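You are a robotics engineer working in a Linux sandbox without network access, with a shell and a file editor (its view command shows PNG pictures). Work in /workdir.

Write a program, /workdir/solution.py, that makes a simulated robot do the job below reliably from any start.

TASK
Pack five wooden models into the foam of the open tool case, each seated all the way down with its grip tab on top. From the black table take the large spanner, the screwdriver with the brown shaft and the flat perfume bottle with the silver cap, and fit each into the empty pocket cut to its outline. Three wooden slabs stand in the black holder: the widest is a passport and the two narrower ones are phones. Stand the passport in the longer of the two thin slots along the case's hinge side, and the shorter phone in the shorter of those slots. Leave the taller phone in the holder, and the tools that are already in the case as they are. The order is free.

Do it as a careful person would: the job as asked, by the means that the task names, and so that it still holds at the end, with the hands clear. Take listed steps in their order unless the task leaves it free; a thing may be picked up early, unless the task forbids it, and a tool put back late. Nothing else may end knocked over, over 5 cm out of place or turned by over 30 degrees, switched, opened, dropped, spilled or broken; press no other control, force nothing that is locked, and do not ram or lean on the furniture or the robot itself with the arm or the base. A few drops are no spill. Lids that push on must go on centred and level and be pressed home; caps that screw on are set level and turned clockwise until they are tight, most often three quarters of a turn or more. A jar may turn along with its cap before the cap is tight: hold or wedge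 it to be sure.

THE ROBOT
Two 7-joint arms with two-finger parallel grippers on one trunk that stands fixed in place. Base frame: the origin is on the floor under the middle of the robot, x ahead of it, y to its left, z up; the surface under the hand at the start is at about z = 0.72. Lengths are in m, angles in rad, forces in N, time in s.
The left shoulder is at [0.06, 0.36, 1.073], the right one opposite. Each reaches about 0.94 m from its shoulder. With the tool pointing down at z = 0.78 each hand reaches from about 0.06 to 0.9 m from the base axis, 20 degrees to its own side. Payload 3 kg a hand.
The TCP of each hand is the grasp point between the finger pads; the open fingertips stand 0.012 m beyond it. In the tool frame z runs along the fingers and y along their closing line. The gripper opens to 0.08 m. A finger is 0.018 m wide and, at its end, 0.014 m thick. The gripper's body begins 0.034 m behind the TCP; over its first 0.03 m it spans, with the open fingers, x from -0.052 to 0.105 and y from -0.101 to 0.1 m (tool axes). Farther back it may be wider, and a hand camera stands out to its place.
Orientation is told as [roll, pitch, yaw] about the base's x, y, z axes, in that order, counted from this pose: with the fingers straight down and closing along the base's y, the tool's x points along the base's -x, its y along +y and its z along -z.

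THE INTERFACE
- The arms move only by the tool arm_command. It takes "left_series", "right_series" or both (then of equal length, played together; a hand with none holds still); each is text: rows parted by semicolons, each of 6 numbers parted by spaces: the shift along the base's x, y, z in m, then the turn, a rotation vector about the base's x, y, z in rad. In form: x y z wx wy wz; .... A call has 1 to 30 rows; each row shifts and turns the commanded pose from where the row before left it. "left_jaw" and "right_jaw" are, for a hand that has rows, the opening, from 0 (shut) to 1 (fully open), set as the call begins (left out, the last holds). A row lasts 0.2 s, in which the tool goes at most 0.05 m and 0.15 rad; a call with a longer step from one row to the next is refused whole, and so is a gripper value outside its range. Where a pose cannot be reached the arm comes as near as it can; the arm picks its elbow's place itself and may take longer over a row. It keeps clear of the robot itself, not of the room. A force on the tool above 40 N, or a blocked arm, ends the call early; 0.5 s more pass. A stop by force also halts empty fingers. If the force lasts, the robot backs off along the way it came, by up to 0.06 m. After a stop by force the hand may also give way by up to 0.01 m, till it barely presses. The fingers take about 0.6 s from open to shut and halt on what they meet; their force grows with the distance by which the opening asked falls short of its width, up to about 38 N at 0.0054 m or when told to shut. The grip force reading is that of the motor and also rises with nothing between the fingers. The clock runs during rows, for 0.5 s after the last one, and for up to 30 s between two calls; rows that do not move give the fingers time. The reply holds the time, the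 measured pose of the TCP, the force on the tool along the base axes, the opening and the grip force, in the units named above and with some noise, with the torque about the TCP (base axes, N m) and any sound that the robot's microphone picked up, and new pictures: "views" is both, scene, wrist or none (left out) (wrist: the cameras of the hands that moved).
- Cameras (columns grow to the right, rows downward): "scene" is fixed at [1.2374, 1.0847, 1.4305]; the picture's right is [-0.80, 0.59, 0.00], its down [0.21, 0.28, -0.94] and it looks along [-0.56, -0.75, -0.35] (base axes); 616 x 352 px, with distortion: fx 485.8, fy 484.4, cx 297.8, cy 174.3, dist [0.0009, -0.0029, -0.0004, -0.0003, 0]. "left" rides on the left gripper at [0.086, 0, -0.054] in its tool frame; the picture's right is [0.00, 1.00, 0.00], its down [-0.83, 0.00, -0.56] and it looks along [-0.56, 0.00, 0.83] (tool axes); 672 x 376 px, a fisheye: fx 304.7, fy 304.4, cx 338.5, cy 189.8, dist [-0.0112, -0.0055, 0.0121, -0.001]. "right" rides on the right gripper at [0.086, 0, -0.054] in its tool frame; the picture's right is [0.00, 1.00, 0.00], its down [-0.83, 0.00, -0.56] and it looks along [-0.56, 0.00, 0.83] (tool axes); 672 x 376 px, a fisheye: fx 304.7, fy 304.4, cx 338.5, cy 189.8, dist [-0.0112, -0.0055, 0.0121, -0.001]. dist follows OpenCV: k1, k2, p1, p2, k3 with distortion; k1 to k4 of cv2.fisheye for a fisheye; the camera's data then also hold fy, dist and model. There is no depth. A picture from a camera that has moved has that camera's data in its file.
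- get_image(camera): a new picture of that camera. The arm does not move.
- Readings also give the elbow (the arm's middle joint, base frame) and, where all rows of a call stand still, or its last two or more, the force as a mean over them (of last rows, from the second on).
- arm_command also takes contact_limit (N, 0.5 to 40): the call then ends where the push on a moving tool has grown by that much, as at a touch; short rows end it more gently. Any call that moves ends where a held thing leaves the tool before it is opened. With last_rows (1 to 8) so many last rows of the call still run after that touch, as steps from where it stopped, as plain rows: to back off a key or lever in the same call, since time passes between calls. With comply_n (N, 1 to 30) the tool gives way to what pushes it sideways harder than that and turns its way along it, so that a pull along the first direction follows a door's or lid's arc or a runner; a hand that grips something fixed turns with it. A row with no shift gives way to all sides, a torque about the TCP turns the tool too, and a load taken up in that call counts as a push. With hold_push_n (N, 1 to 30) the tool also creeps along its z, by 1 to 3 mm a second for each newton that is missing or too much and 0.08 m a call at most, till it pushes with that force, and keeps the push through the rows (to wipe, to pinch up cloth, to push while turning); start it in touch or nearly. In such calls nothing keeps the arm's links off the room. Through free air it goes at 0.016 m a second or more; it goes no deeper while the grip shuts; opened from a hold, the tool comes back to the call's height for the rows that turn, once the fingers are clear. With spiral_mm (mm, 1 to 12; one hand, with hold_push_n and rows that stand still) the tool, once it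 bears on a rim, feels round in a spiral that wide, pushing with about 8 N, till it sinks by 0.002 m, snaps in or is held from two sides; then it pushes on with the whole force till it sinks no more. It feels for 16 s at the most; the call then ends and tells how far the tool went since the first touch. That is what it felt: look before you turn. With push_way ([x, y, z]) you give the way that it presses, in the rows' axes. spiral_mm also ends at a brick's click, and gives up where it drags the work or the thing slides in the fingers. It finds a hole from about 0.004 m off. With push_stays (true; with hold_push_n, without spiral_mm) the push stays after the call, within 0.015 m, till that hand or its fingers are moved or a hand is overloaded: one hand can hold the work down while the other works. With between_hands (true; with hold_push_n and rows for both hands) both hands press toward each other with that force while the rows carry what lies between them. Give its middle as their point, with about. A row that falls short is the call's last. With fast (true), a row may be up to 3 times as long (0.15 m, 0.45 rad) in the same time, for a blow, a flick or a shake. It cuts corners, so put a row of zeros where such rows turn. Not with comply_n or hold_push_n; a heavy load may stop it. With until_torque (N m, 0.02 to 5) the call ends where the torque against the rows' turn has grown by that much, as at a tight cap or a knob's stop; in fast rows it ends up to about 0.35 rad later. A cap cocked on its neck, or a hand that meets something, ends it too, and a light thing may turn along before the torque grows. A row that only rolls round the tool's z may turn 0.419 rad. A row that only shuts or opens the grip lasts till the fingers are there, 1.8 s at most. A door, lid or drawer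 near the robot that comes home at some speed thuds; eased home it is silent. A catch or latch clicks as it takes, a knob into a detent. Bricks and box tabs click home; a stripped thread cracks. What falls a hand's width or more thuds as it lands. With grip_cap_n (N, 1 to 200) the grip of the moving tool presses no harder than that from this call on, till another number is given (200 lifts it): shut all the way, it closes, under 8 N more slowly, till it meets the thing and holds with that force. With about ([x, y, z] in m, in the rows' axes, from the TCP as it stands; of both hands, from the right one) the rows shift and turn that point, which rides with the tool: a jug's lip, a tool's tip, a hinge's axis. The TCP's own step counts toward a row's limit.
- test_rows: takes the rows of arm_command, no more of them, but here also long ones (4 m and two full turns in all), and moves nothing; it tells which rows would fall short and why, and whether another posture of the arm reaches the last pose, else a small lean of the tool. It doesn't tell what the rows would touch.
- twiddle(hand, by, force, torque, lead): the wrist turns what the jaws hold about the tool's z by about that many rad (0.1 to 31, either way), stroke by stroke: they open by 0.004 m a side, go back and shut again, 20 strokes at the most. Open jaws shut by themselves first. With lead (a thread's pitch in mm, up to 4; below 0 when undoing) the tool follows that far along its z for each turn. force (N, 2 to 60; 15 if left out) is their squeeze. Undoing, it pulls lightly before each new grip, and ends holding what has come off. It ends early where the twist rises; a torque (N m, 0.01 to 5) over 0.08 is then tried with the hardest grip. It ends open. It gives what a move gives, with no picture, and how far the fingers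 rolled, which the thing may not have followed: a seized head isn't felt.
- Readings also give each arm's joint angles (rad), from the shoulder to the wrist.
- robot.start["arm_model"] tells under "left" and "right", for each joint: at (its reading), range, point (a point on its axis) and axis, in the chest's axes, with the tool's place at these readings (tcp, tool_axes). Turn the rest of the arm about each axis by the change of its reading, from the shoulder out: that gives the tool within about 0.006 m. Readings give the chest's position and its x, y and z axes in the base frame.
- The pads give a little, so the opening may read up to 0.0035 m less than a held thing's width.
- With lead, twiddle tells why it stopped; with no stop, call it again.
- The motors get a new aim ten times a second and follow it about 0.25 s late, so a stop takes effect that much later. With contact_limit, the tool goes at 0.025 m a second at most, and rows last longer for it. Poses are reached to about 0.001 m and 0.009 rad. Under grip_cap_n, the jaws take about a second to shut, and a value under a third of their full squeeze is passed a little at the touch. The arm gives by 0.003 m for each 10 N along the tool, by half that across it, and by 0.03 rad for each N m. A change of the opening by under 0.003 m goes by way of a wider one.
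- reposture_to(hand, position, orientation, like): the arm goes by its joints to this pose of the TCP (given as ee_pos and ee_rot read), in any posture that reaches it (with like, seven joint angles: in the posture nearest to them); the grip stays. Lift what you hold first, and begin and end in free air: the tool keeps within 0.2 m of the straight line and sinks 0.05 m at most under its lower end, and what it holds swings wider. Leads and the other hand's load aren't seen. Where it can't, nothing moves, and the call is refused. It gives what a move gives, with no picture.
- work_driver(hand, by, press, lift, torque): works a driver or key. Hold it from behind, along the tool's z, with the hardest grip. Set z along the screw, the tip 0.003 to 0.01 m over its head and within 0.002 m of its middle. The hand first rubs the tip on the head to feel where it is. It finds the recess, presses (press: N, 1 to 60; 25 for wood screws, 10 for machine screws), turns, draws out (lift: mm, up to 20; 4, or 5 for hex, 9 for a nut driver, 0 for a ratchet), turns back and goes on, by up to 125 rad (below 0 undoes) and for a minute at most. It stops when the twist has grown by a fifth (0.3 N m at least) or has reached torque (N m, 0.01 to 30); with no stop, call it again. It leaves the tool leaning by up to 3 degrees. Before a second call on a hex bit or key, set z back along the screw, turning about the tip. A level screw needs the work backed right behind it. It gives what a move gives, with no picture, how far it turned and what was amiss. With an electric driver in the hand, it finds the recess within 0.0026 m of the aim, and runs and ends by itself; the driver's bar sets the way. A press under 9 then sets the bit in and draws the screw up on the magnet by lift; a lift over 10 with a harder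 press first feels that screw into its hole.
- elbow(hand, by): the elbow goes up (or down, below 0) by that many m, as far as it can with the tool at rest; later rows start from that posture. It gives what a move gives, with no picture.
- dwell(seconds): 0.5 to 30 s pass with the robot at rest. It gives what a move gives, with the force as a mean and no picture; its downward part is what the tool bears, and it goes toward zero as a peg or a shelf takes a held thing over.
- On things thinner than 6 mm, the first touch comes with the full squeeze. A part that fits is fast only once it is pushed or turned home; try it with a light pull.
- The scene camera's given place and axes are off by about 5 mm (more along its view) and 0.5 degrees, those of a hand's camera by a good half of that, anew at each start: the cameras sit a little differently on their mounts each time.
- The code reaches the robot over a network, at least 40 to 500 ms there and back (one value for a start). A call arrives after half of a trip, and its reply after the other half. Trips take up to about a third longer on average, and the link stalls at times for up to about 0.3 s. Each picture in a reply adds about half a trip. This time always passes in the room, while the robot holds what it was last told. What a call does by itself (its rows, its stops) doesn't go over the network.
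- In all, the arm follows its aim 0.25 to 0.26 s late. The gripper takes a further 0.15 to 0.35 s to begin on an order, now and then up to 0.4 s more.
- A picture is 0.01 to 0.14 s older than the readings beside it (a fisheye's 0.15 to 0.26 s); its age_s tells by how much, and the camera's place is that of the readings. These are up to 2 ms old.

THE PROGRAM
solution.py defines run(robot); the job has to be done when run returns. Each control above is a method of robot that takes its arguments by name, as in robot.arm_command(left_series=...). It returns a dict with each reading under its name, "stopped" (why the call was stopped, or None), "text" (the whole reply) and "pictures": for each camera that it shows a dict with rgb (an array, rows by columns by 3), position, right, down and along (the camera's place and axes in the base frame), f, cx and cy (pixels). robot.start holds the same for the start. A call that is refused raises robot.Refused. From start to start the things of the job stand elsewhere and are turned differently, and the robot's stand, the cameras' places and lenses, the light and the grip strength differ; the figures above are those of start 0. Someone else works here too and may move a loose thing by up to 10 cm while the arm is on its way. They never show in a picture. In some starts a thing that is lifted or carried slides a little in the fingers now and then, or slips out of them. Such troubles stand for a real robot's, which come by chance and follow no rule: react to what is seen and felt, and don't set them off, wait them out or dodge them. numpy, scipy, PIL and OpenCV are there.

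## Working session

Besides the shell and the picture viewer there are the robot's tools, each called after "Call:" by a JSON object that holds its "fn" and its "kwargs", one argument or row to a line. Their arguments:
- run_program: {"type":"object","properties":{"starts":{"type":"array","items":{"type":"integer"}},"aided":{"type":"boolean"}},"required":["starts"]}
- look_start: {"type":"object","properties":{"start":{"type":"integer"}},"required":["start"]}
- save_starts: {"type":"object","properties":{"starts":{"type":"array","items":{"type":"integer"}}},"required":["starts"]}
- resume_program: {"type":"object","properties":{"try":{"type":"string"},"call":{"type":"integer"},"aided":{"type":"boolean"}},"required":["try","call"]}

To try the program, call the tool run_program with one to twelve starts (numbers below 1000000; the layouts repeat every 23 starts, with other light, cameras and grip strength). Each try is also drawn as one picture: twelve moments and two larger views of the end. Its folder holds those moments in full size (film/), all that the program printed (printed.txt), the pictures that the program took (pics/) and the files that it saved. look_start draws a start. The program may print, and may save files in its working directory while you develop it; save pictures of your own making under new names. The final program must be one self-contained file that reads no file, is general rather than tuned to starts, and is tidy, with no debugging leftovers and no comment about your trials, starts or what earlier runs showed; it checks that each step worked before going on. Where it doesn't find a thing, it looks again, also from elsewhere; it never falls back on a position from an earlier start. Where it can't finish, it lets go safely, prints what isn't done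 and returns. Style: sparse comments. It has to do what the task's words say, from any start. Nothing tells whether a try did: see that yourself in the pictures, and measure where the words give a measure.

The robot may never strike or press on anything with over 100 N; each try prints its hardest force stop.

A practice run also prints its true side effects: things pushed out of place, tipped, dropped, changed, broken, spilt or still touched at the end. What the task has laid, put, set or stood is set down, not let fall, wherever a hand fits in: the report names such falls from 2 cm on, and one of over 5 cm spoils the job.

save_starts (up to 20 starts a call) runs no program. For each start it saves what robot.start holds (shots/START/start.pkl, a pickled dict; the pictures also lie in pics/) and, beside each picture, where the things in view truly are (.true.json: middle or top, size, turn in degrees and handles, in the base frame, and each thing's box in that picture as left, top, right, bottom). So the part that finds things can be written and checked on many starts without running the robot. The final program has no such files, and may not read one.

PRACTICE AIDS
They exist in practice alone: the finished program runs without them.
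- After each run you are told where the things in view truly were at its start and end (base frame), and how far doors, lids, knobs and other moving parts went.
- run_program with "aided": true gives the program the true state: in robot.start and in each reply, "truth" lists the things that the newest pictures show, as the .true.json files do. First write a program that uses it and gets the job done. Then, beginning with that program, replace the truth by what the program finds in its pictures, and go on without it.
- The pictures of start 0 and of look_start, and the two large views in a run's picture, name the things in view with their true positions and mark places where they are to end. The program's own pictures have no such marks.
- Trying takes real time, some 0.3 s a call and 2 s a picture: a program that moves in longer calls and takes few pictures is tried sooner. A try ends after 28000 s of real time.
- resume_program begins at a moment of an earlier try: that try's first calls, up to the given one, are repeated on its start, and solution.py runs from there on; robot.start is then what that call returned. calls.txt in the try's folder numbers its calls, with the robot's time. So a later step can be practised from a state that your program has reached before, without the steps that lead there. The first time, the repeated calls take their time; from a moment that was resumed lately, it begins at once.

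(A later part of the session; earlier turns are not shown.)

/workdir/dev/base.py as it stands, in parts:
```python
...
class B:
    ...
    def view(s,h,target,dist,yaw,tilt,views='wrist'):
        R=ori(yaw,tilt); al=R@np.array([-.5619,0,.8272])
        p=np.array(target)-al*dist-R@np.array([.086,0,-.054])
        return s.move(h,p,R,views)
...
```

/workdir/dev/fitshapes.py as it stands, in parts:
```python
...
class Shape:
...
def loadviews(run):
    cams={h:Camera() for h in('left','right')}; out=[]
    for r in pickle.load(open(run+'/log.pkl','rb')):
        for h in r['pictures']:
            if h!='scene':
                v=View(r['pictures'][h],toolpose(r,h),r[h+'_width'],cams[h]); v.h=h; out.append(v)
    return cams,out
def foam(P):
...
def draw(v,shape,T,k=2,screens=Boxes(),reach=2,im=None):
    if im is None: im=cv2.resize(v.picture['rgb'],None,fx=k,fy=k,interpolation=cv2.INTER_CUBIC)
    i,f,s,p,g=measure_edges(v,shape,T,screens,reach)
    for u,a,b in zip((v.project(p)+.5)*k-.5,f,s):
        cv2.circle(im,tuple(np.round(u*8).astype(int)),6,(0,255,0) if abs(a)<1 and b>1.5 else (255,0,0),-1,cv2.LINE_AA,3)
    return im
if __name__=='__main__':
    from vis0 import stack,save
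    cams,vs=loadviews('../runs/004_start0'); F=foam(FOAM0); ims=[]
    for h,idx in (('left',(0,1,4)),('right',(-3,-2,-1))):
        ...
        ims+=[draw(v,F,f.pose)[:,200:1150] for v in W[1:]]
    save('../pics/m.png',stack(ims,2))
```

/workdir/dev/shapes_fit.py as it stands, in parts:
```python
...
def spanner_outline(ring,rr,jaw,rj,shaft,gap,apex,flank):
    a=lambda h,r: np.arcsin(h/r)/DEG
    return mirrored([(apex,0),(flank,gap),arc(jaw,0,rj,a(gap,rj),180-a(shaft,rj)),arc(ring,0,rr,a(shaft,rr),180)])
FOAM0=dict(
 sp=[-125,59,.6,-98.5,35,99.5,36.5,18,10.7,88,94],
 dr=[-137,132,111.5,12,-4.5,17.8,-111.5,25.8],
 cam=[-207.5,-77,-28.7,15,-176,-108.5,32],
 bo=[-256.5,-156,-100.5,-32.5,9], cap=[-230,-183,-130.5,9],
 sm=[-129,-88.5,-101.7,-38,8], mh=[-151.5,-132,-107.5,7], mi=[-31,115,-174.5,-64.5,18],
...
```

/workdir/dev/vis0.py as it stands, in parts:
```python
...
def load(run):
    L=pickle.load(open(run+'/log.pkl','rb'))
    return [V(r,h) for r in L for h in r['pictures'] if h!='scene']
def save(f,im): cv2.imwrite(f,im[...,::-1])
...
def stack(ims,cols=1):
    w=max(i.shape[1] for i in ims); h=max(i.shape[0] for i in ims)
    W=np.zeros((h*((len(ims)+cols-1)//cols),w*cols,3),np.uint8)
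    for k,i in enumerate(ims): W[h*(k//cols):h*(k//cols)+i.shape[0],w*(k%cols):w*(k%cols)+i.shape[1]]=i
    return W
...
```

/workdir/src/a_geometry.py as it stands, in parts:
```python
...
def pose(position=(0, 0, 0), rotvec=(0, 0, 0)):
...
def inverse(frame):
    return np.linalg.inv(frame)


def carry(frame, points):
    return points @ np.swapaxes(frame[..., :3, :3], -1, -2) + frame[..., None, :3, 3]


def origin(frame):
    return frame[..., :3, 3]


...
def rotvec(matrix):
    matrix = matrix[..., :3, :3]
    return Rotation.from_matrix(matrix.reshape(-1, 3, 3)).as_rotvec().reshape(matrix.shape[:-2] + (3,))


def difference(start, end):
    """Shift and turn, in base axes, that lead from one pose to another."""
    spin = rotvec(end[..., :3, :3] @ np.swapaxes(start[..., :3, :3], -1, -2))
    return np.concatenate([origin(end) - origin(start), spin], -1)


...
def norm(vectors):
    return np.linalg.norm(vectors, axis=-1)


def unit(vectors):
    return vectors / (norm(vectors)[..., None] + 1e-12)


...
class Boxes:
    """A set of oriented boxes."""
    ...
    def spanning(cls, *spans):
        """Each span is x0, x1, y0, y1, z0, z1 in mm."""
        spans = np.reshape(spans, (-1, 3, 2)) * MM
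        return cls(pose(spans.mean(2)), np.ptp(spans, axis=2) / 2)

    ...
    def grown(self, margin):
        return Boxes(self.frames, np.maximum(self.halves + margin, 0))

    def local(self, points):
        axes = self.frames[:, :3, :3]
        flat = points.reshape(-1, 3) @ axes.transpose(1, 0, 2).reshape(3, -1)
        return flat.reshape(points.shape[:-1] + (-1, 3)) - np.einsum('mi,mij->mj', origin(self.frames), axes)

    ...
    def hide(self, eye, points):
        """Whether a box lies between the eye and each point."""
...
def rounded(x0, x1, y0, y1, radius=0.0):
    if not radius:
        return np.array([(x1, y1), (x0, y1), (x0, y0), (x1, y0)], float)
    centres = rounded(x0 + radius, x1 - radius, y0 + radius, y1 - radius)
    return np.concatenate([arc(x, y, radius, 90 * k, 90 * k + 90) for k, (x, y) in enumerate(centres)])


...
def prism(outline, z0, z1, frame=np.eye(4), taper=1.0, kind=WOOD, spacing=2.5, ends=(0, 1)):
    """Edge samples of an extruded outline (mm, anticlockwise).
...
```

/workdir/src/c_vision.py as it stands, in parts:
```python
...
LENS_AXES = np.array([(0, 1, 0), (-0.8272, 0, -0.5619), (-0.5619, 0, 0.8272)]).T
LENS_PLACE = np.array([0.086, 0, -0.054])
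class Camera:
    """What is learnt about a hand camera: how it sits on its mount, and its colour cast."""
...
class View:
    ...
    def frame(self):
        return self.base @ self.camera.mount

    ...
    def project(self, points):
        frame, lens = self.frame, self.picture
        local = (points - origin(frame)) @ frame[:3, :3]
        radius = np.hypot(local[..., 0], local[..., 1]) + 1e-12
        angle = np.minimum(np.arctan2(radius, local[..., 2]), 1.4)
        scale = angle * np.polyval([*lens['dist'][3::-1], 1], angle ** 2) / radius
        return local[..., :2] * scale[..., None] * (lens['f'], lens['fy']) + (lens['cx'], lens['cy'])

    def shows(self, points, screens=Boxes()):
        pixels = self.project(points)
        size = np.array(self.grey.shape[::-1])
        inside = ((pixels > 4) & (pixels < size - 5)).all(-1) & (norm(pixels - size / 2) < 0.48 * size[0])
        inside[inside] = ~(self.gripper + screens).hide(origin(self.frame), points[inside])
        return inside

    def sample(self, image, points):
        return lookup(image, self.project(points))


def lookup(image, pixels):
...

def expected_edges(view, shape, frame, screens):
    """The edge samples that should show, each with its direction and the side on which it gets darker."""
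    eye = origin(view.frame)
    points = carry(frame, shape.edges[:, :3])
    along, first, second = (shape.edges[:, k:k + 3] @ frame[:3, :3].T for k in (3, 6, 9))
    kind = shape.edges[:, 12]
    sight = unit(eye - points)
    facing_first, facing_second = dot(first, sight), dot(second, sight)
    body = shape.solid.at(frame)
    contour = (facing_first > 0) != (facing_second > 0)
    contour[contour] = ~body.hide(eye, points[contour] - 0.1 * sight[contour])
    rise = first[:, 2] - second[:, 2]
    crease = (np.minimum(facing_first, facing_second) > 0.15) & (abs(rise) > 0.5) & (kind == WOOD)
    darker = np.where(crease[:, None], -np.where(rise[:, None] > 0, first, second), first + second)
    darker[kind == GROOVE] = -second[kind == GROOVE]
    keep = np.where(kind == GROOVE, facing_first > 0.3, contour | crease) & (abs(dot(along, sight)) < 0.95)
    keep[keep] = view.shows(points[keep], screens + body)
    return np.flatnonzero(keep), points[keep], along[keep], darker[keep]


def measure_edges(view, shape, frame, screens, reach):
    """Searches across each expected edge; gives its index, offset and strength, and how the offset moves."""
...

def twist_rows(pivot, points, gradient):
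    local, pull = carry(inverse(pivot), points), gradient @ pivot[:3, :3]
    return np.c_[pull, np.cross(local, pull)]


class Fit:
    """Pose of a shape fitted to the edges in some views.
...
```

```bash
cd /workdir/dev; cat > ba2.py <<'E'
from fitshapes import *
import copy
def joint(groups,make,P,free,iters=6,rigid=(1,1,1,0,0,1),cal=True,reaches=(4,3,2,2,2,2,2,2),verbose=True):
    """groups: list of dict(views,pose,screens); shape params P; sample count changes handled via signed distance"""
    keys=[(k,i) for k in P for i in range(len(P[k])) if free(k,i)]
    cams=list({id(v.camera):v.camera for g in groups for v in g['views']}.values())
    bias=np.zeros(len(cams)); P0=copy.deepcopy(P)
    from scipy.spatial import cKDTree
    for it in range(iters):
        S=make(P); D=[]
        for k,i in keys:
            Q=copy.deepcopy(P); Q[k][i]+=.02; S2=make(Q)
            f=lambda e: np.c_[e[:,:3],e[:,3:12]*.004]
            j=cKDTree(f(S2.edges)).query(f(S.edges))[1]; d=S2.edges[j,:3]-S.edges[:,:3]; t=unit(S.edges[:,3:6]+S2.edges[j,3:6])
            d=(d-t*dot(d,t)[:,None])/.02; d[norm(d)>.2]=0
            D.append(np.clip(d,-.003,.003))
        D=np.array(D).reshape(len(keys),len(S.edges),3); n=len(keys)+6*len(groups)+7*len(cams); J=[];F=[];W=[];ids=[]
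        for gi,g in enumerate(groups):
            for v in g['views']:
                idx,f,s,p,gr=measure_edges(v,S,g['pose'],g.get('screens',Boxes()),reaches[it]); ci=[c is v.camera for c in cams].index(True)
                j=np.zeros((len(idx),n)); j[:,:len(keys)]=np.einsum('kni,ni->nk',D[:,idx],gr@g['pose'][:3,:3])
                o=len(keys)+6*gi; j[:,o:o+6]=twist_rows(g['pose'],p,gr)*g.get('rigid',rigid)
                o=len(keys)+6*len(groups)+7*ci; j[:,o:o+6]=-twist_rows(v.frame,p,gr)*cal; j[:,o+6]=1
                J.append(j);F.append(f-bias[ci]);W.append(np.clip((s-1)/4,0,1)); ids.append(np.full(len(f),len(ids)))
        J=np.concatenate(J);F=np.concatenate(F);W=np.concatenate(W);ids=np.concatenate(ids)
        pr=np.r_[np.full(len(keys),1/3.**2),np.full(6*len(groups),1/.05**2),np.tile([1/.01**2]*6+[1/.2**2],len(cams))]
        x=np.zeros(n)
        for sc in (1,.7,.5,.4):
            w=W/(1+((F-J@x)/sc)**2); H=J.T@(J*w[:,None])+np.diag(pr); x=np.linalg.solve(H,J.T@(w*F))
        for (k,i),d in zip(keys,x): P[k][i]+=d
        for gi,g in enumerate(groups): d=x[len(keys)+6*gi:][:6]; g['pose']=g['pose']@pose(d[:3],d[3:])
        for ci,c in enumerate(cams): d=x[len(keys)+6*len(groups)+7*ci:][:7]; c.mount=c.mount@pose(d[:3],d[3:6]); bias[ci]+=d[6]
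        r=F-J@x
    if verbose:
        print('median',np.median(abs(r)),'bias',bias,'per view',np.array([np.median(abs(r[ids==i])) for i in np.unique(ids)]))
        for g in groups: print(origin(g['pose'])*1e3,rotvec(g['pose'])/DEG)
        for c in cams: print((inverse(Camera().mount)@c.mount)[:3,3]*1e3,rotvec(c.mount)*1e3)
        for k in P: print(k,np.array(P[k]))
    return P
if __name__=='__main__':
    G=[];C={}
    cams,vs=loadviews('../runs/005_start3'); C['005']=cams
    F=foam(FOAM0)
    for h,sl in (('left',slice(0,12)),('right',slice(21,35))):
        f=Fit(vs[sl],F,pose((.863,-.077,.929)),(20,20,3,.01,.01,2),calibrate=True); G.append(dict(views=vs[sl],pose=f.pose))
    cams,vs=loadviews('../runs/004_start0'); C['004']=cams
    for h,idx in (('left',(0,1,4)),('right',(-3,-2,-1))):
        W=[vs[i] for i in idx]; f=Fit(W,F,pose((.913,-.077,.929)),(20,20,1,.01,.01,2),calibrate=True); G.append(dict(views=W,pose=f.pose))
    P=joint(G[:2],foam,copy.deepcopy(FOAM0),lambda k,i:k!='rim' and (k,i) not in (('dr',0),('sp',3)))
    joint(G[2:],foam,P,lambda k,i:False,rigid=(1,1,0,0,0,1),verbose=False)
    pickle.dump((P,C),open('foam.pkl','wb'))
E
python3 ba2.py
```

```text
median 0.21331239012533296 bias [0.06 0.19] per view [0.14 0.51 0.13 0.16 0.38 0.15 0.43 0.26 0.16 0.14 0.17 0.23 0.3  0.44 0.18 0.15 0.17 0.31 0.2  0.54 0.16 0.17 0.21 0.18 0.2  0.23]
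[861.86 -78.01 928.22] [ 0.01  0.01 -0.37]
[862.13 -77.34 928.68] [-0.01  0.01 -0.02]
[-0.47  0.26  5.29] [-0.79 -4.26  2.3 ]
[ 1.95 -0.65 -0.78] [ 1.56 -2.94 -0.25]
sp [-124.41   58.43    0.63  -98.5    35.67   99.6    37.11   19.02   10.24   89.1    95.97]
dr [-137.    131.27  111.43   11.66   -4.27   17.39 -111.28   26.19]
cam [-207.11  -77.3   -29.01   15.13 -176.1  -108.06   32.2 ]
bo [-255.93 -155.56 -100.58  -31.97    9.1 ]
cap [-228.93 -182.58 -129.62   10.25]
sm [-128.85  -88.14 -101.92  -37.37    8.2 ]
mh [-151.42 -131.92 -107.      8.67]
mi [ -32.34  114.17 -174.48  -64.08   22.82]
pa [-247.31 -149.16 -160.84 -142.23]
ph [-131.07  -52.8  -159.17 -142.58]
sq [ 32.58 101.25 -57.86  10.57  21.41]
rim [-340  340 -256  242   13   12]
```

```bash
cd /workdir/dev; cat > t8.py <<'E'
from fitshapes import *
P,C=pickle.load(open('foam.pkl','rb')); F=foam(P)
cams,vs=loadviews('../runs/005_start3')
for h,sl,T in (('left',slice(0,12),pose((.86186,-.07801,.92822),(0,0,-.37*DEG))),('right',slice(21,35),pose((.86213,-.07734,.92868)))):
    cams[h].mount=C['005'][h].mount
    for v in vs[sl]:
        f=Fit([v],F,T,(5,5,5,2,2,2),pivot=pose(origin(T)+[-.15,-.03,0]),reaches=(3,2,2))
        d=difference(T@pose((-.15,-.03,0)),f.pose@pose((-.15,-.03,0)))
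        print(h,d*1e3,'%.2f'%np.median(abs(f.misses)),'cam-tool rot',rotvec(v.base[:3,:3]@(v.tool[:3,:3]@LENS_AXES).T)*1e3,'pos',(v.picture['position']-carry(v.tool,LENS_PLACE)[0])*1e3,v.picture['age_s'])
E
python3 t8.py
```

```text
left [-0.04  0.24  0.22 -1.72  0.88 -0.07] 0.10 cam-tool rot [-0.17  0.14 -0.7 ] pos [-1.1 -0.1  0.2] 0.175
left [ 0.4   0.13  0.98 -1.87 -0.15 -0.12] 0.11 cam-tool rot [-0.31  0.7   0.05] pos [-1.37 -0.4   0.41] 0.182
left [ 0.17  0.05  0.09 -0.09  1.3   0.5 ] 0.10 cam-tool rot [-0.11  1.03 -0.33] pos [-1.25  0.28  0.33] 0.161
left [-0.1   0.02  0.22  0.13  0.43  1.1 ] 0.13 cam-tool rot [-0.89  1.51 -0.53] pos [-1.1   0.24  0.16] 0.173
left [ 0.53  0.24 -0.02  0.26  0.69  0.78] 0.14 cam-tool rot [-1.63  0.62  0.59] pos [-1.12  0.11  0.03] 0.176
left [-0.02 -0.13  0.1   0.29 -1.29  1.35] 0.11 cam-tool rot [-1.04  0.64 -1.35] pos [-0.83 -0.12  0.51] 0.178
left [-0.26  1.09  0.62  1.   -0.17  1.22] 0.11 cam-tool rot [-0.43  1.41 -0.28] pos [-0.97 -0.11  0.26] 0.183
left [-0.33 -0.29 -0.09  0.84  0.03 -1.16] 0.12 cam-tool rot [-1.5   0.48 -0.23] pos [-1.33  0.31  0.23] 0.182
left [ 0.07 -0.12  0.05  0.44  1.83 -1.21] 0.11 cam-tool rot [-0.12 -0.36 -0.52] pos [-1.3  -0.18  0.  ] 0.158
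left [ 0.12  0.12 -0.05 -0.49  1.27 -1.16] 0.09 cam-tool rot [-0.04  0.89  0.39] pos [-1.24 -0.39  0.33] 0.16
left [-0.07 -0.07 -0.21  0.15  0.32 -0.21] 0.11 cam-tool rot [ 1.    1.13 -0.39] pos [-0.89 -0.17  0.27] 0.183
left [-0.56 -0.1  -0.4  -0.64  1.22  0.41] 0.10 cam-tool rot [-1.44  1.64 -1.24] pos [-1.19  0.11  0.37] 0.17
right [-0.36  0.34  0.61 -1.14 -1.27 -0.19] 0.11 cam-tool rot [ 0.23  1.7  -0.1 ] pos [-0.67 -1.11 -0.63] 0.216
right [-0.26  0.32  0.7   0.51 -1.47  0.03] 0.13 cam-tool rot [ 0.51  1.01 -0.6 ] pos [-0.58 -1.25 -0.69] 0.213
right [ 0.31  0.09 -0.03 -0.38 -1.07 -0.76] 0.13 cam-tool rot [-0.73 -0.53 -0.42] pos [-0.62 -0.87 -0.64] 0.206
right [-0.03  0.02 -0.03  0.24 -0.88 -1.65] 0.13 cam-tool rot [ 0.16  0.47 -1.71] pos [-0.44 -1.01 -0.64] 0.235
right [ 0.    0.01 -0.02  1.14  0.17 -0.96] 0.14 cam-tool rot [-0.37  0.75 -0.47] pos [-0.54 -0.94 -0.65] 0.214
right [ 0.15  0.4  -0.1   0.19 -0.49 -0.27] 0.14 cam-tool rot [ 0.89  0.02 -0.6 ] pos [-0.24 -1.32 -0.54] 0.227
right [-0.34 -0.06 -0.05  2.06  1.32 -0.87] 0.12 cam-tool rot [0.14 1.33 0.4 ] pos [-0.05 -0.78 -0.57] 0.216
right [-0.76  0.61 -1.18  0.55  4.62 -1.65] 0.14 cam-tool rot [ 0.62  1.13 -0.71] pos [-0.18 -1.23 -0.64] 0.216
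right [-0.03  0.06 -0.13  1.24  2.55 -0.16] 0.12 cam-tool rot [ 0.58  0.92 -0.99] pos [-0.19 -1.06 -0.57] 0.219
right [ 0.07 -0.17 -0.23  2.29 -1.51  0.78] 0.13 cam-tool rot [ 1.18  0.51 -0.39] pos [-0.54 -1.13 -0.67] 0.229
right [ 0.07 -0.1   0.08 -1.41  0.18 -1.71] 0.13 cam-tool rot [ 0.26  0.51 -0.54] pos [-0.6  -0.89 -0.7 ] 0.239
right [-0.18  0.02 -0.08 -1.94  0.81  1.32] 0.11 cam-tool rot [-0.21  0.6  -0.42] pos [-0.27 -0.99 -0.54] 0.238
right [ 0.03 -0.11 -0.18 -1.7   0.91  1.53] 0.12 cam-tool rot [-0.72  0.96  0.09] pos [-0.51 -0.76 -0.4 ] 0.207
right [-0.67 -0.03 -0.13 -2.13  0.94 -1.12] 0.12 cam-tool rot [-0.11  0.84  0.87] pos [-0.28 -0.96 -0.36] 0.217
```

```bash
cd /workdir/dev; cat > ba3.py <<'E'
from ba2 import *
from vis0 import stack,save
def tab(x0,x1,y0,y1,z0,z1): return prism(rounded(x0,x1,y0,y1),z0,z1,ends=(1,))
def spanner(P):
    o=P['o']; t=P['t']; h=P['h']
    hexa=np.array([(o[0]+h[0]*np.cos(a),h[0]*np.sin(a)) for a in -np.arange(6)*60*DEG])
    return Shape([prism(spanner_outline(*o),0,h[1]),prism(hexa,0,h[1],ends=(1,)),tab(*t[:4],h[1],t[4])],Boxes.spanning((-82,82,-15,15,0,15),(*t[:4],15,t[4])).grown(-.001))
def driver(P):
    b=P['b']; t=P['t']; c=P['c']; l=P['l']; F=pose((0,0,c[3]*MM))@ALONG_X
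    return Shape([prism(rounded(b[0],b[1],-b[2],b[2]),0,b[3]),tab(*t[:4],b[3],t[4]),prism(arc(0,0,c[0]),-5,c[2],F,taper=c[1]/c[0],ends=()),
       prism(rounded(84,l[0],-l[1],l[1]),l[2]-3,l[2],ends=(1,))[:]],Boxes.spanning((b[0],b[1],-b[2],b[2],0,b[3]),(*t[:4],b[3],t[4])).grown(-.001))
def bottle(P):
    b=P['b']; t=P['t']; c=P['c']; n=P['n']; F=pose((0,c[4]*MM,c[3]*MM))@ALONG_X
    return Shape([prism(rounded(b[0],b[1],-b[2],b[2],b[3]),0,b[4]),tab(*t[:4],b[4],t[4]),prism(arc(0,0,n[0]),b[1],n[1],F,ends=(1,)),prism(arc(0,0,c[0]),c[1],c[2],F,kind=METAL,ends=(1,))],
      Boxes.spanning((b[0],b[1],-b[2],b[2],0,b[4]),(*t[:4],b[4],t[4])).grown(-.001))
def slab(P):
    b=P['b']; t=P['t']
    return Shape([prism(rounded(-b[0],b[0],0,b[2],b[3]),-b[1],b[1],UPRIGHT),tab(*t[:4],b[2],t[4])],Boxes.spanning((-b[0],b[0],-b[1],b[1],0,b[2]),(*t[:4],b[2],t[4])).grown(-.001))
PS=dict(spanner=(spanner,dict(o=[-98.5,32,99.5,33.5,15,13.7,84.5,92.3],h=[15.6,15],t=[-28,28,-4,4,37]),(.432,.201,.72),-77),
 driver=(driver,dict(b=[-108.5,-6,20,31],t=[-91,-37,-4,4,53],c=[13,10,76,15.5],l=[108.5,7.5,17]),(.296,.229,.72),-84),
 bottle=(bottle,dict(b=[-41.5,19.5,47,6,26],t=[-35,13,-3,5,48],c=[12,26,45,12,0],n=[10,25]),(.299,.058,.72),-91),
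 passport=(slab,dict(b=[46,6,125,3],t=[-24,24,-4,4,147]),(.358,-.113,.744),-90),
 phone=(slab,dict(b=[36,5,127,9],t=[-21.5,21.5,-4,4,149]),(.358,-.256,.744),-90),
 tall=(slab,dict(b=[36,5,155,9],t=[-21.5,21.5,-4,4,177]),(.386,-.256,.744),-90))
if __name__=='__main__':
    P,C=pickle.load(open('foam.pkl','rb'))
    cams,vs=loadviews('../runs/005_start3')
    for h in cams: cams[h].mount=C['005'][h].mount
    for h,v in (('left',vs[4]),('right',vs[24])):
        c=v.sample(v.rgb,np.random.rand(500,3)*[.2,.2,0]+[.62,-.15,.929]); print(np.median(c,0)); cams[h].blue_gain=np.median(c[:,0]/c[:,2])
    holder=Boxes.spanning((-40,40,-129.5,129.5,0,79)).at(pose((.37,-.18,.72)))
    T={n:pose(p,(0,0,y*DEG)) for n,(m,Q,p,y) in PS.items()}; ims=[]
    for n,(m,Q,p,y) in PS.items():
        scr=holder
        for k in PS:
            if k!=n: scr=scr+PS[k][0](PS[k][1]).solid.at(T[k]).grown(.003)
        G=[]
        for W in (vs[12:21],vs[35:]):
            W=[v for v in W if norm(origin(v.frame)-p)<.42 and v.shows(np.array([p])+[0,0,.02 if m is not slab else .13])[0]]
            if len(W)<2: continue
            f=Fit(W,m(Q),T[n],(10,10,.1,.01,.01,3),screens=scr); G.append(dict(views=W,pose=f.pose,screens=scr))
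        print('==',n,[len(g['views']) for g in G])
        fixed={'spanner':[('o',0)],'driver':[('b',0)],'bottle':[('b',0)]}.get(n,[])
        joint(G,m,Q,lambda k,i:(k,i) not in fixed,rigid=(1,1,0,0,0,1) if m is not slab else (1,1,0,1,1,1),cal=False)
        for v in (G[0]['views'][1],G[0]['views'][-2]) if m is not slab else (G[-1]['views'][0],G[-1]['views'][3]):
            g=G[0] if m is not slab else G[-1]
            im=np.pad(draw(v,m(Q),g['pose'],3,scr),((300,300),(300,300),(0,0))); u=(v.project(carry(g['pose'],m(Q).edges[:,:3]).mean(0))*3).astype(int)+300
            ims.append(im[u[1]-220:u[1]+220,u[0]-240:u[0]+240])
    save('../pics/m.png',stack(ims,4))
E
python3 ba3.py | grep -v "^\[.*\] \[.*\]$" | cut -c1-150
```

```text
[98.15 89.87 88.33]
[86.82 82.24 79.82]Traceback (most recent call last):
  File "/workdir/dev/ba3.py", line 39, in <module>
    W=[v for v in W if norm(origin(v.frame)-p)<.42 and v.shows(np.array([p])+[0,0,.02 if m is not slab else .13])[0]]
                                                       ~~~~~~~^^^^^^^^^^^^^^^^^^^^^^^^^^^^^^^^^^^^^^^^^^^^^^^^^^^
  File "<string>", line 49, in shows
  File "<string>", line 118, in hide
  File "<string>", line 101, in local
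ValueError: cannot reshape array of size 0 into shape (0,newaxis,3)
```

View /workdir/pics/m.png

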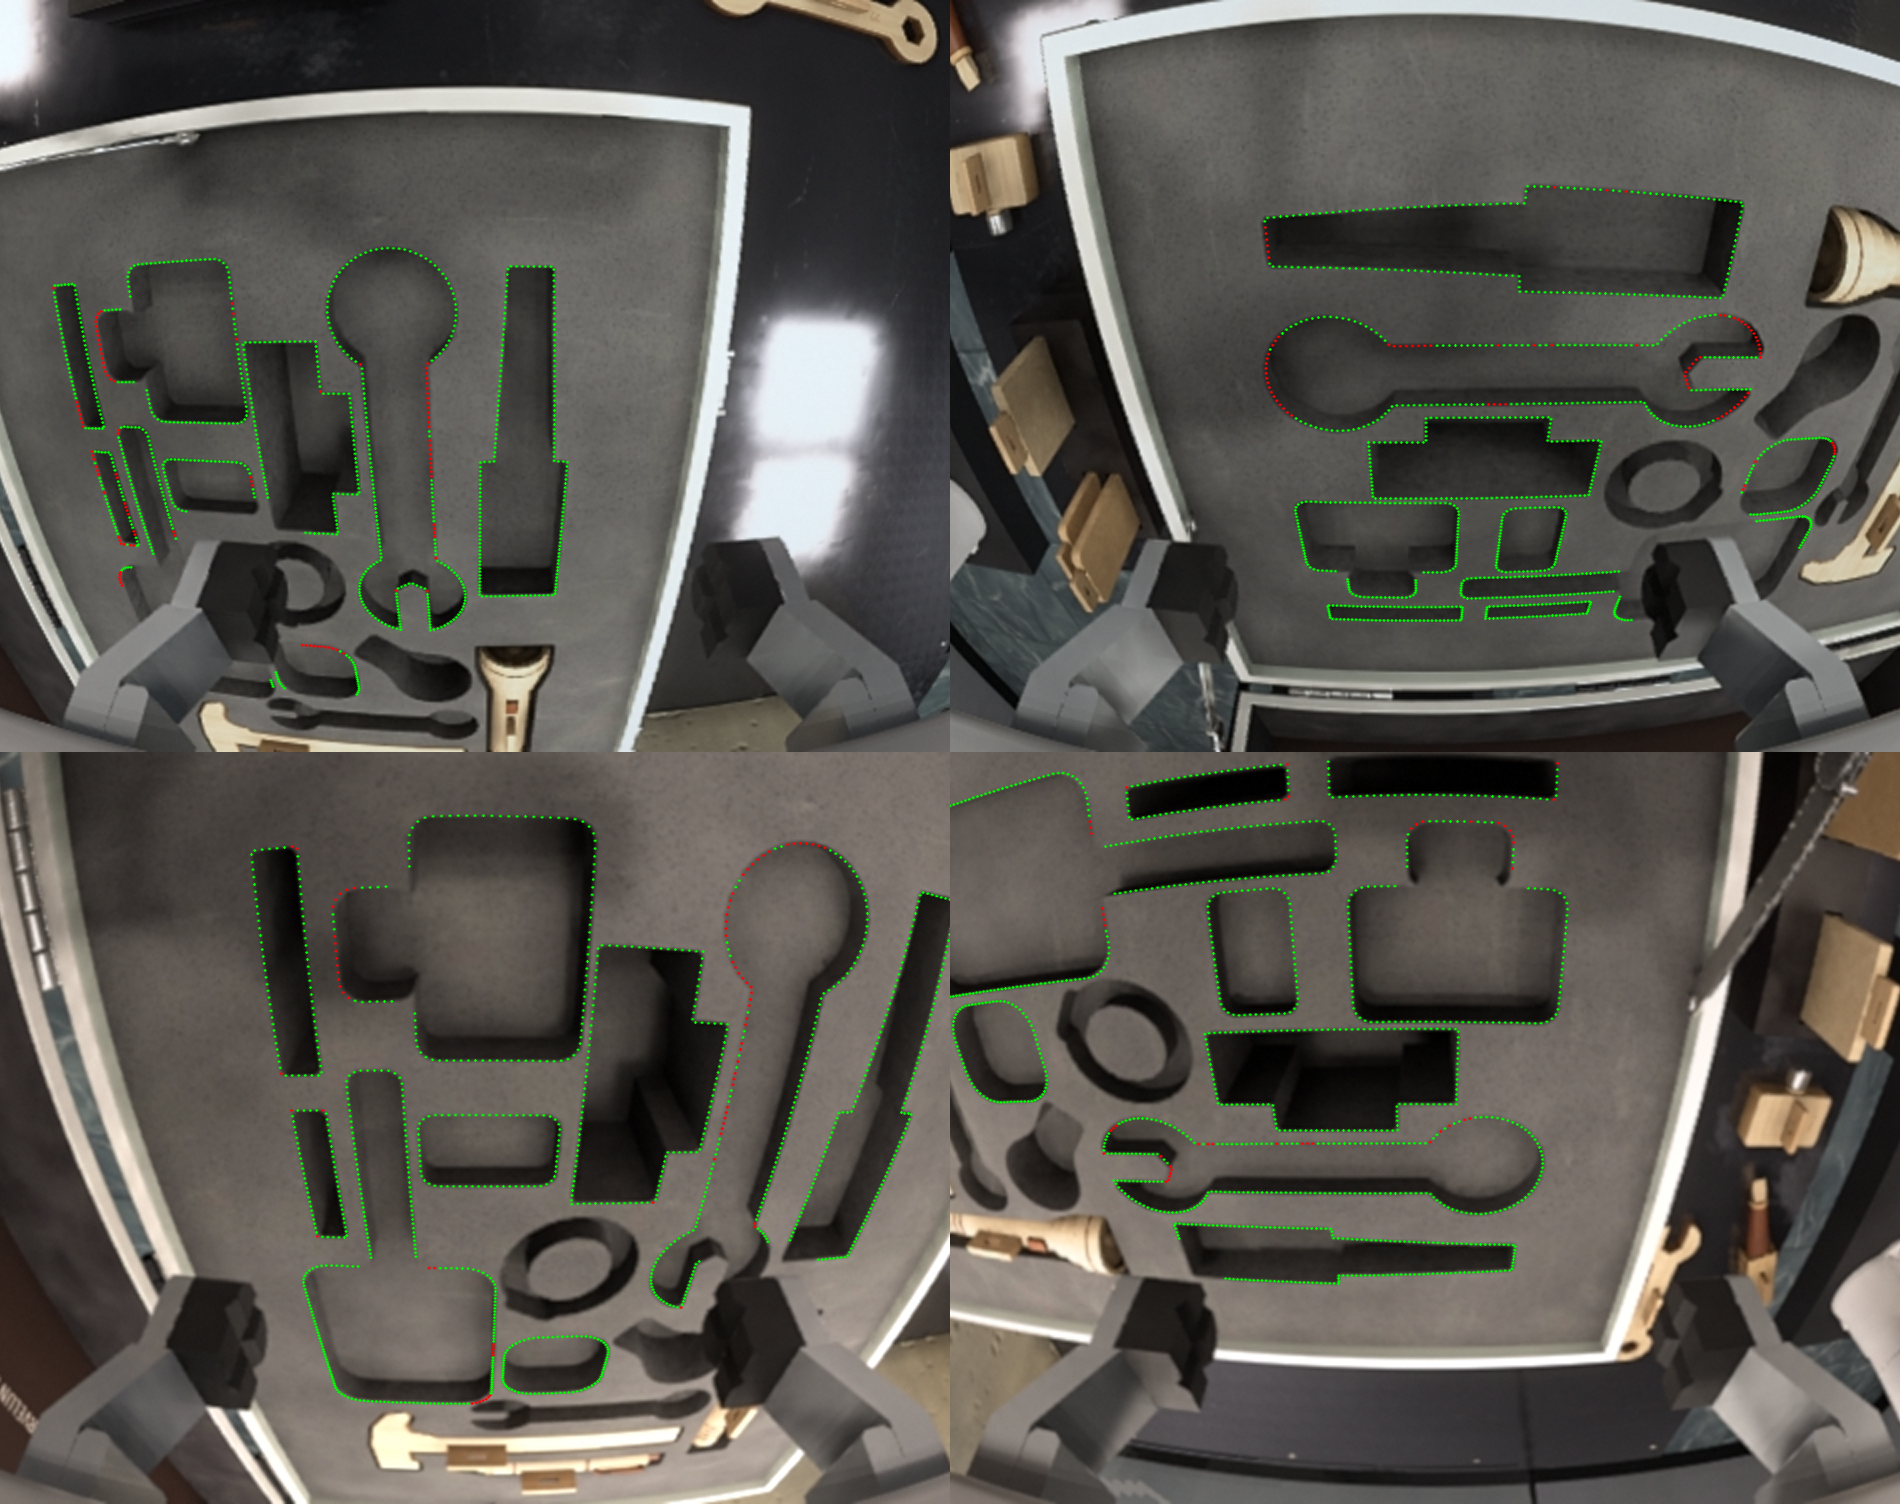

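```bash
cd /workdir/dev; sed -i 's/return flat.reshape(points.shape\[:-1\] + (-1, 3))/return flat.reshape(points.shape[:-1] + (len(axes), 3))/' ../src/a_geometry.py; rm ../pics/m.png; python3 ba3.py | cut -c1-130
```

```text
[94.49 86.3  84.95]
[85.04 80.64 78.22]
== spanner [7]
median 0.5351130513260256 bias [0.48] per view [0.53 0.38 0.41 0.58 0.81 0.55 0.52]
[432.56 202.07 720.17] [  0.     0.   -76.88]
[-0.47  0.26  5.29] [-0.79 -4.26  2.3 ]
o [-98.5   32.19 102.47  33.59  15.12  13.97  88.42  96.76]
h [14.9 13.3]
t [-27.26  28.91  -3.45   5.62  32.36]
== driver [6]
median 0.32275244847919804 bias [0.09] per view [0.24 0.45 0.49 0.37 0.21 0.32]
[295.95 230.37 720.04] [  0.    -0.   -84.48]
[-0.47  0.26  5.29] [-0.79 -4.26  2.3 ]
b [-108.5    -6.68   20.57   30.44]
t [-90.81 -34.49  -3.02   3.76  48.48]
c [13.7   9.02 76.   16.19]
l [109.46   8.02  17.17]
== bottle [7, 6]
median 0.3955605566368293 bias [0.2  0.65] per view [0.19 0.41 0.32 0.71 0.26 0.48 0.28 0.45 0.43 0.55 0.34 0.52 0.51]
[298.6   57.43 719.94] [  0.     0.   -91.83]
[298.65  59.18 719.97] [  0.    -0.   -91.51]
[-0.47  0.26  5.29] [-0.79 -4.26  2.3 ]
[ 1.95 -0.65 -0.78] [ 1.56 -2.94 -0.25]
b [-41.5   19.61  47.27   6.08  22.15]
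t [-33.86  16.16  -1.88   5.38  44.7 ]
c [11.21 26.   44.22 11.04 -0.03]
n [ 9.94 26.43]
== passport [2, 13]
median 0.4055499304985224 bias [0.58 0.82] per view [0.42 0.4  0.4  0.28 0.71 0.32 0.22 0.4  0.53 0.29 0.53 0.36 0.55 0.38 0.33]
[ 359.38 -121.01  744.1 ] [ -2.08  -3.72 -90.55]
[ 358.22 -112.49  743.95] [  0.08  -0.12 -90.07]
[-0.47  0.26  5.29] [-0.79 -4.26  2.3 ]
[ 1.95 -0.65 -0.78] [ 1.56 -2.94 -0.25]
b [ 44.92   5.7  125.02  -0.15]
t [-23.51  23.23  -3.28   3.33 146.53]
== phone [11]
median 0.35321886268032204 bias [0.12] per view [0.4  0.31 0.71 0.49 0.57 0.13 0.28 0.34 0.34 0.29 0.31]
[ 358.21 -255.15  743.99] [  0.29   0.1  -89.85]
[ 1.95 -0.65 -0.78] [ 1.56 -2.94 -0.25]
b [ 34.7    5.14 128.6    8.11]
t [-20.05  20.35  -3.5    4.18 148.77]
== tall [11]
median 0.4309041890549566 bias [0.29] per view [0.28 0.4  0.49 0.67 0.48 0.39 0.18 0.69 0.56 0.33 0.25]
[ 386.02 -255.96  743.99] [ -0.09   0.04 -90.12]
[ 1.95 -0.65 -0.78] [ 1.56 -2.94 -0.25]
b [ 35.27   4.65 157.01   8.56]
t [-20.91  19.77  -3.69   3.14 176.99]<string>:133: RuntimeWarning: invalid value encountered in scalar power
```

View /workdir/pics/m.png

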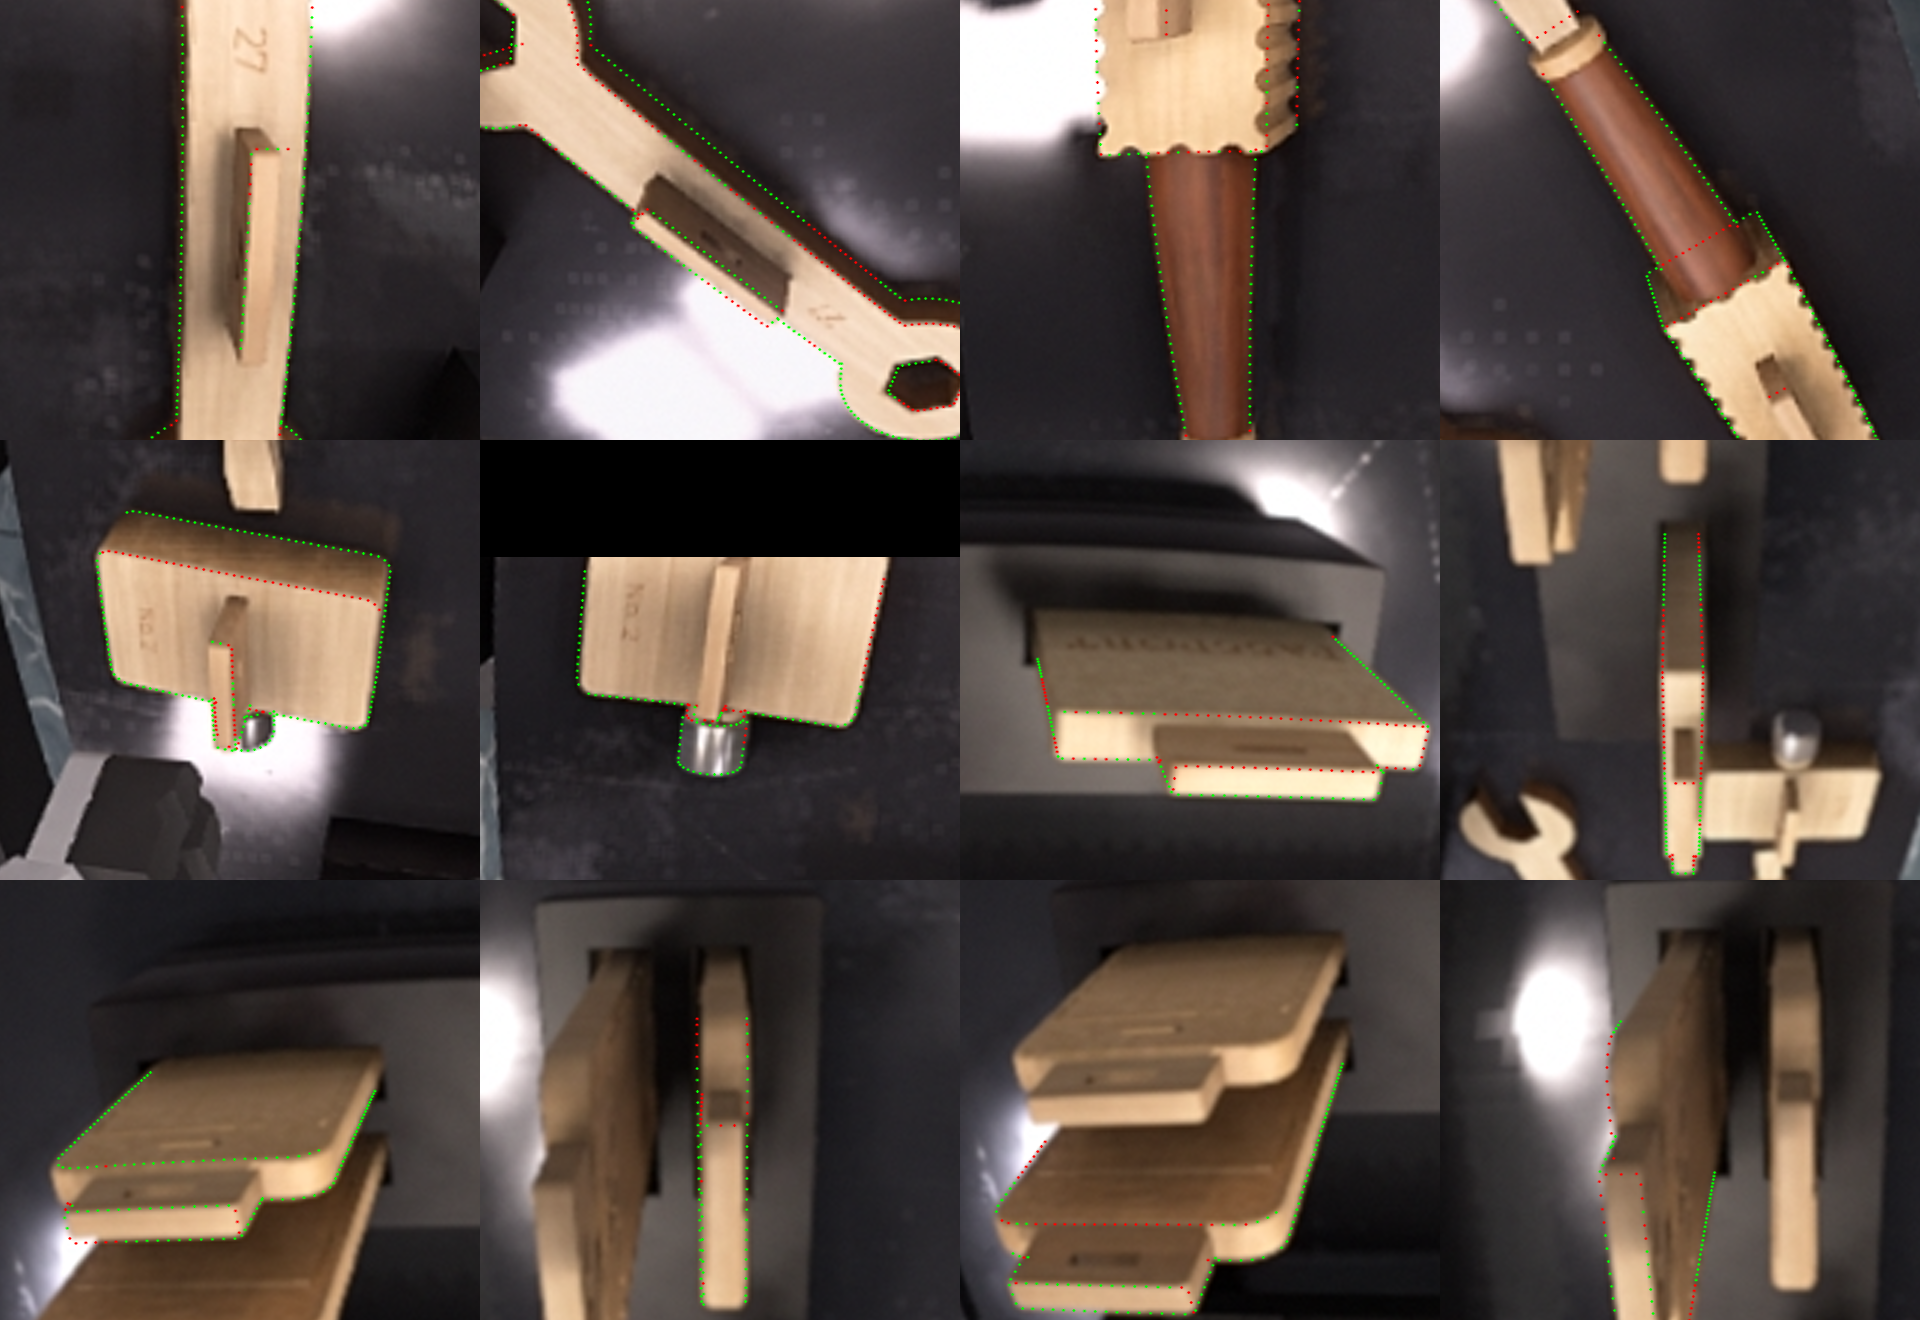

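```bash
cd /workdir/dev; python3 - <<'E'
s=open('../src/c_vision.py').read()
a=s.index('def expected_edges'); b=s.index('def twist_rows')
s=s[:a]+'''def expected_edges(view, shape, frame, screens, reach):
    """The edge samples that should show: their index, place, direction, darker side and whether they are contours."""
    eye = origin(view.frame)
    points = carry(frame, shape.edges[:, :3])
    along, first, second = (shape.edges[:, k:k + 3] @ frame[:3, :3].T for k in (3, 6, 9))
    kind = shape.edges[:, 12]
    sight = unit(eye - points)
    facing_first, facing_second = dot(first, sight), dot(second, sight)
    body = shape.solid.at(frame)
    contour = ((facing_first > 0) != (facing_second > 0)) & (kind != GROOVE)
    contour[contour] = ~body.hide(eye, points[contour] - 0.1 * sight[contour])
    rise = first[:, 2] - second[:, 2]
    lit = np.where(rise > 0, facing_first, facing_second) > 0.1
    lit &= (abs(rise) > 0.5) & (np.maximum(first[:, 2], second[:, 2]) > 0.4)
    crease = lit & (facing_first > 0) & (facing_second > 0) & (kind == WOOD)
    darker = np.where(crease[:, None], -np.where(rise[:, None] > 0, first, second), first + second)
    darker[kind == GROOVE] = -second[kind == GROOVE]
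    keep = (contour | crease | (kind == GROOVE)) & (abs(dot(along, sight)) < 0.95)
    keep[keep] = view.shows(points[keep], screens + body)
    faint, bright = keep & ~lit, keep & crease
    if faint.any() and bright.any():
        gaps = norm(view.project(points[faint])[:, None] - view.project(points[bright]))
        keep[faint] = gaps.min(1) > reach + 2
    return np.flatnonzero(keep), points[keep], along[keep], darker[keep], contour[keep]


def measure_edges(view, shape, frame, screens, reach):
    """Searches across each expected edge; gives its index, offset and strength, and how the offset moves."""
    index, points, along, darker, contour = expected_edges(view, shape, frame, screens, reach)
    pixels = view.project(points)
    motion = np.stack([view.project(points + 1e-5 * axis) - pixels for axis in (X, Y, Z)], -1) / 1e-5
    tangent = unit(np.einsum('nij,nj->ni', motion, along))
    normal = tangent[:, ::-1] * (1, -1)
    gradient = np.einsum('ni,nij->nj', normal, motion)
    side = np.where(dot(gradient, darker) < 0, -1, 1)[:, None]
    normal, gradient = normal * side, gradient * side

    offsets = np.arange(-reach - 2.5, reach + 2.6, 0.5)
    line = pixels[:, None] + offsets[:, None] * normal[:, None]
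    grey, wood = (sum(lookup(image, line + k * tangent[:, None]) for k in (-1, 0, 1)) / 3 for image in (view.grey, view.wood))
    drop, fading = (grey[:, 2:-6] - grey[:, 6:-2]) / 2, (wood[:, :-8] - wood[:, 8:]) / 4
    outline = (abs(drop) + fading) * np.clip(fading / 1.5, 0, 1)
    drop = np.where(contour[:, None], np.where(shape.edges[index, 12, None] == METAL, abs(drop), outline), drop)
    before, middle, after = drop[:, :-2], drop[:, 1:-1], drop[:, 2:]
    offsets = offsets[5:-5]
    peaks = np.where((middle >= before) & (middle > after), np.maximum(middle, 0), 0)
    best = np.arange(len(index)), (np.sqrt(peaks) * np.exp(-0.7 * (offsets / reach) ** 2)).argmax(1)
    bend = np.maximum(2 * middle[best] - before[best] - after[best], 1e-6)
    found = offsets[best[1]] + 0.25 * np.clip((after[best] - before[best]) / bend, -1, 1)
    return index, found, peaks[best], points, gradient


'''+s[b:]
open('../src/c_vision.py','w').write(s)
E
sed -i "s/passport=(slab,dict(b=\[46,6,125,3\]/passport=(slab,dict(b=[46,6,125,0]/; s/'bottle':\[('b',0)\]}/'bottle':[('b',0)],'passport':[('b',3)]}/" ba3.py; python3 ba3.py | cut -c1-130 | grep -v "^\[-0.47\|^\[ 1.95"
```

```text
[92.14 83.74 82.39]
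[92.17 87.21 84.92]
== spanner [7]
median 0.2192654503522619 bias [0.04] per view [0.11 0.15 0.14 0.6  0.23 0.18 0.35]
[432.33 200.55 720.05] [  0.     0.   -76.91]
o [-98.5   32.05 100.67  33.63  15.16  13.84  85.55  94.59]
h [15.84 14.29]
t [-28.19  28.26  -3.16   3.64  35.4 ]
== driver [6]
median 0.3124924543253527 bias [-0.16] per view [0.28 0.2  0.34 0.35 0.27 0.37]
[295.95 229.35 720.08] [ -0.    -0.   -84.54]
b [-108.5    -7.59   20.43   31.31]
t [-88.   -35.92  -3.29   3.2   51.73]
c [14.07  9.24 76.   15.9 ]
l [108.35   7.52  17.26]
== bottle [7, 6]
median 0.23892069407516842 bias [0.12 0.18] per view [0.15 0.26 0.23 0.3  0.19 0.55 0.15 0.27 0.24 0.43 0.24 0.2  0.27]
[298.6   57.78 719.84] [ -0.     0.   -91.79]
[298.7   58.64 719.92] [ -0.     0.   -91.48]
b [-41.5   19.83  46.84   5.33  22.05]
t [-33.9   15.47  -1.41   5.23  46.69]
c [11.49 26.   44.5  11.05 -0.15]
n [10.1  24.89]
== passport [2, 13]
median 0.315083735669064 bias [0.46 0.45] per view [0.23 0.26 0.24 0.42 0.4  0.46 0.23 0.19 0.3  0.47 0.28 0.38 0.24 0.42 0.27]
[ 358.11 -118.72  744.01] [ -1.72  -2.17 -90.46]
[ 357.93 -112.57  743.94] [  0.01  -0.1  -90.03]
b [ 45.16   5.7  125.26   0.  ]
t [-23.06  23.35  -3.08   3.34 146.73]
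== phone [11]
median 0.314456268895083 bias [-0.04] per view [0.28 0.59 0.66 0.53 0.37 0.12 0.31 0.21 0.34 0.3  0.19]
[ 358.54 -255.81  744.04] [  0.19  -0.36 -90.28]
b [ 35.04   4.84 128.79   7.08]
t [-20.35  20.83  -3.24   4.24 148.84]
== tall [11]
median 0.4083787384366172 bias [0.22] per view [0.24 0.4  0.55 0.7  0.46 0.28 0.24 0.74 0.47 0.32 0.17]
[ 386.16 -255.95  744.01] [ -0.02  -0.06 -89.99]
b [ 35.16   4.65 156.83   7.5 ]
t [-20.91  20.1   -3.56   3.23 176.96]
```

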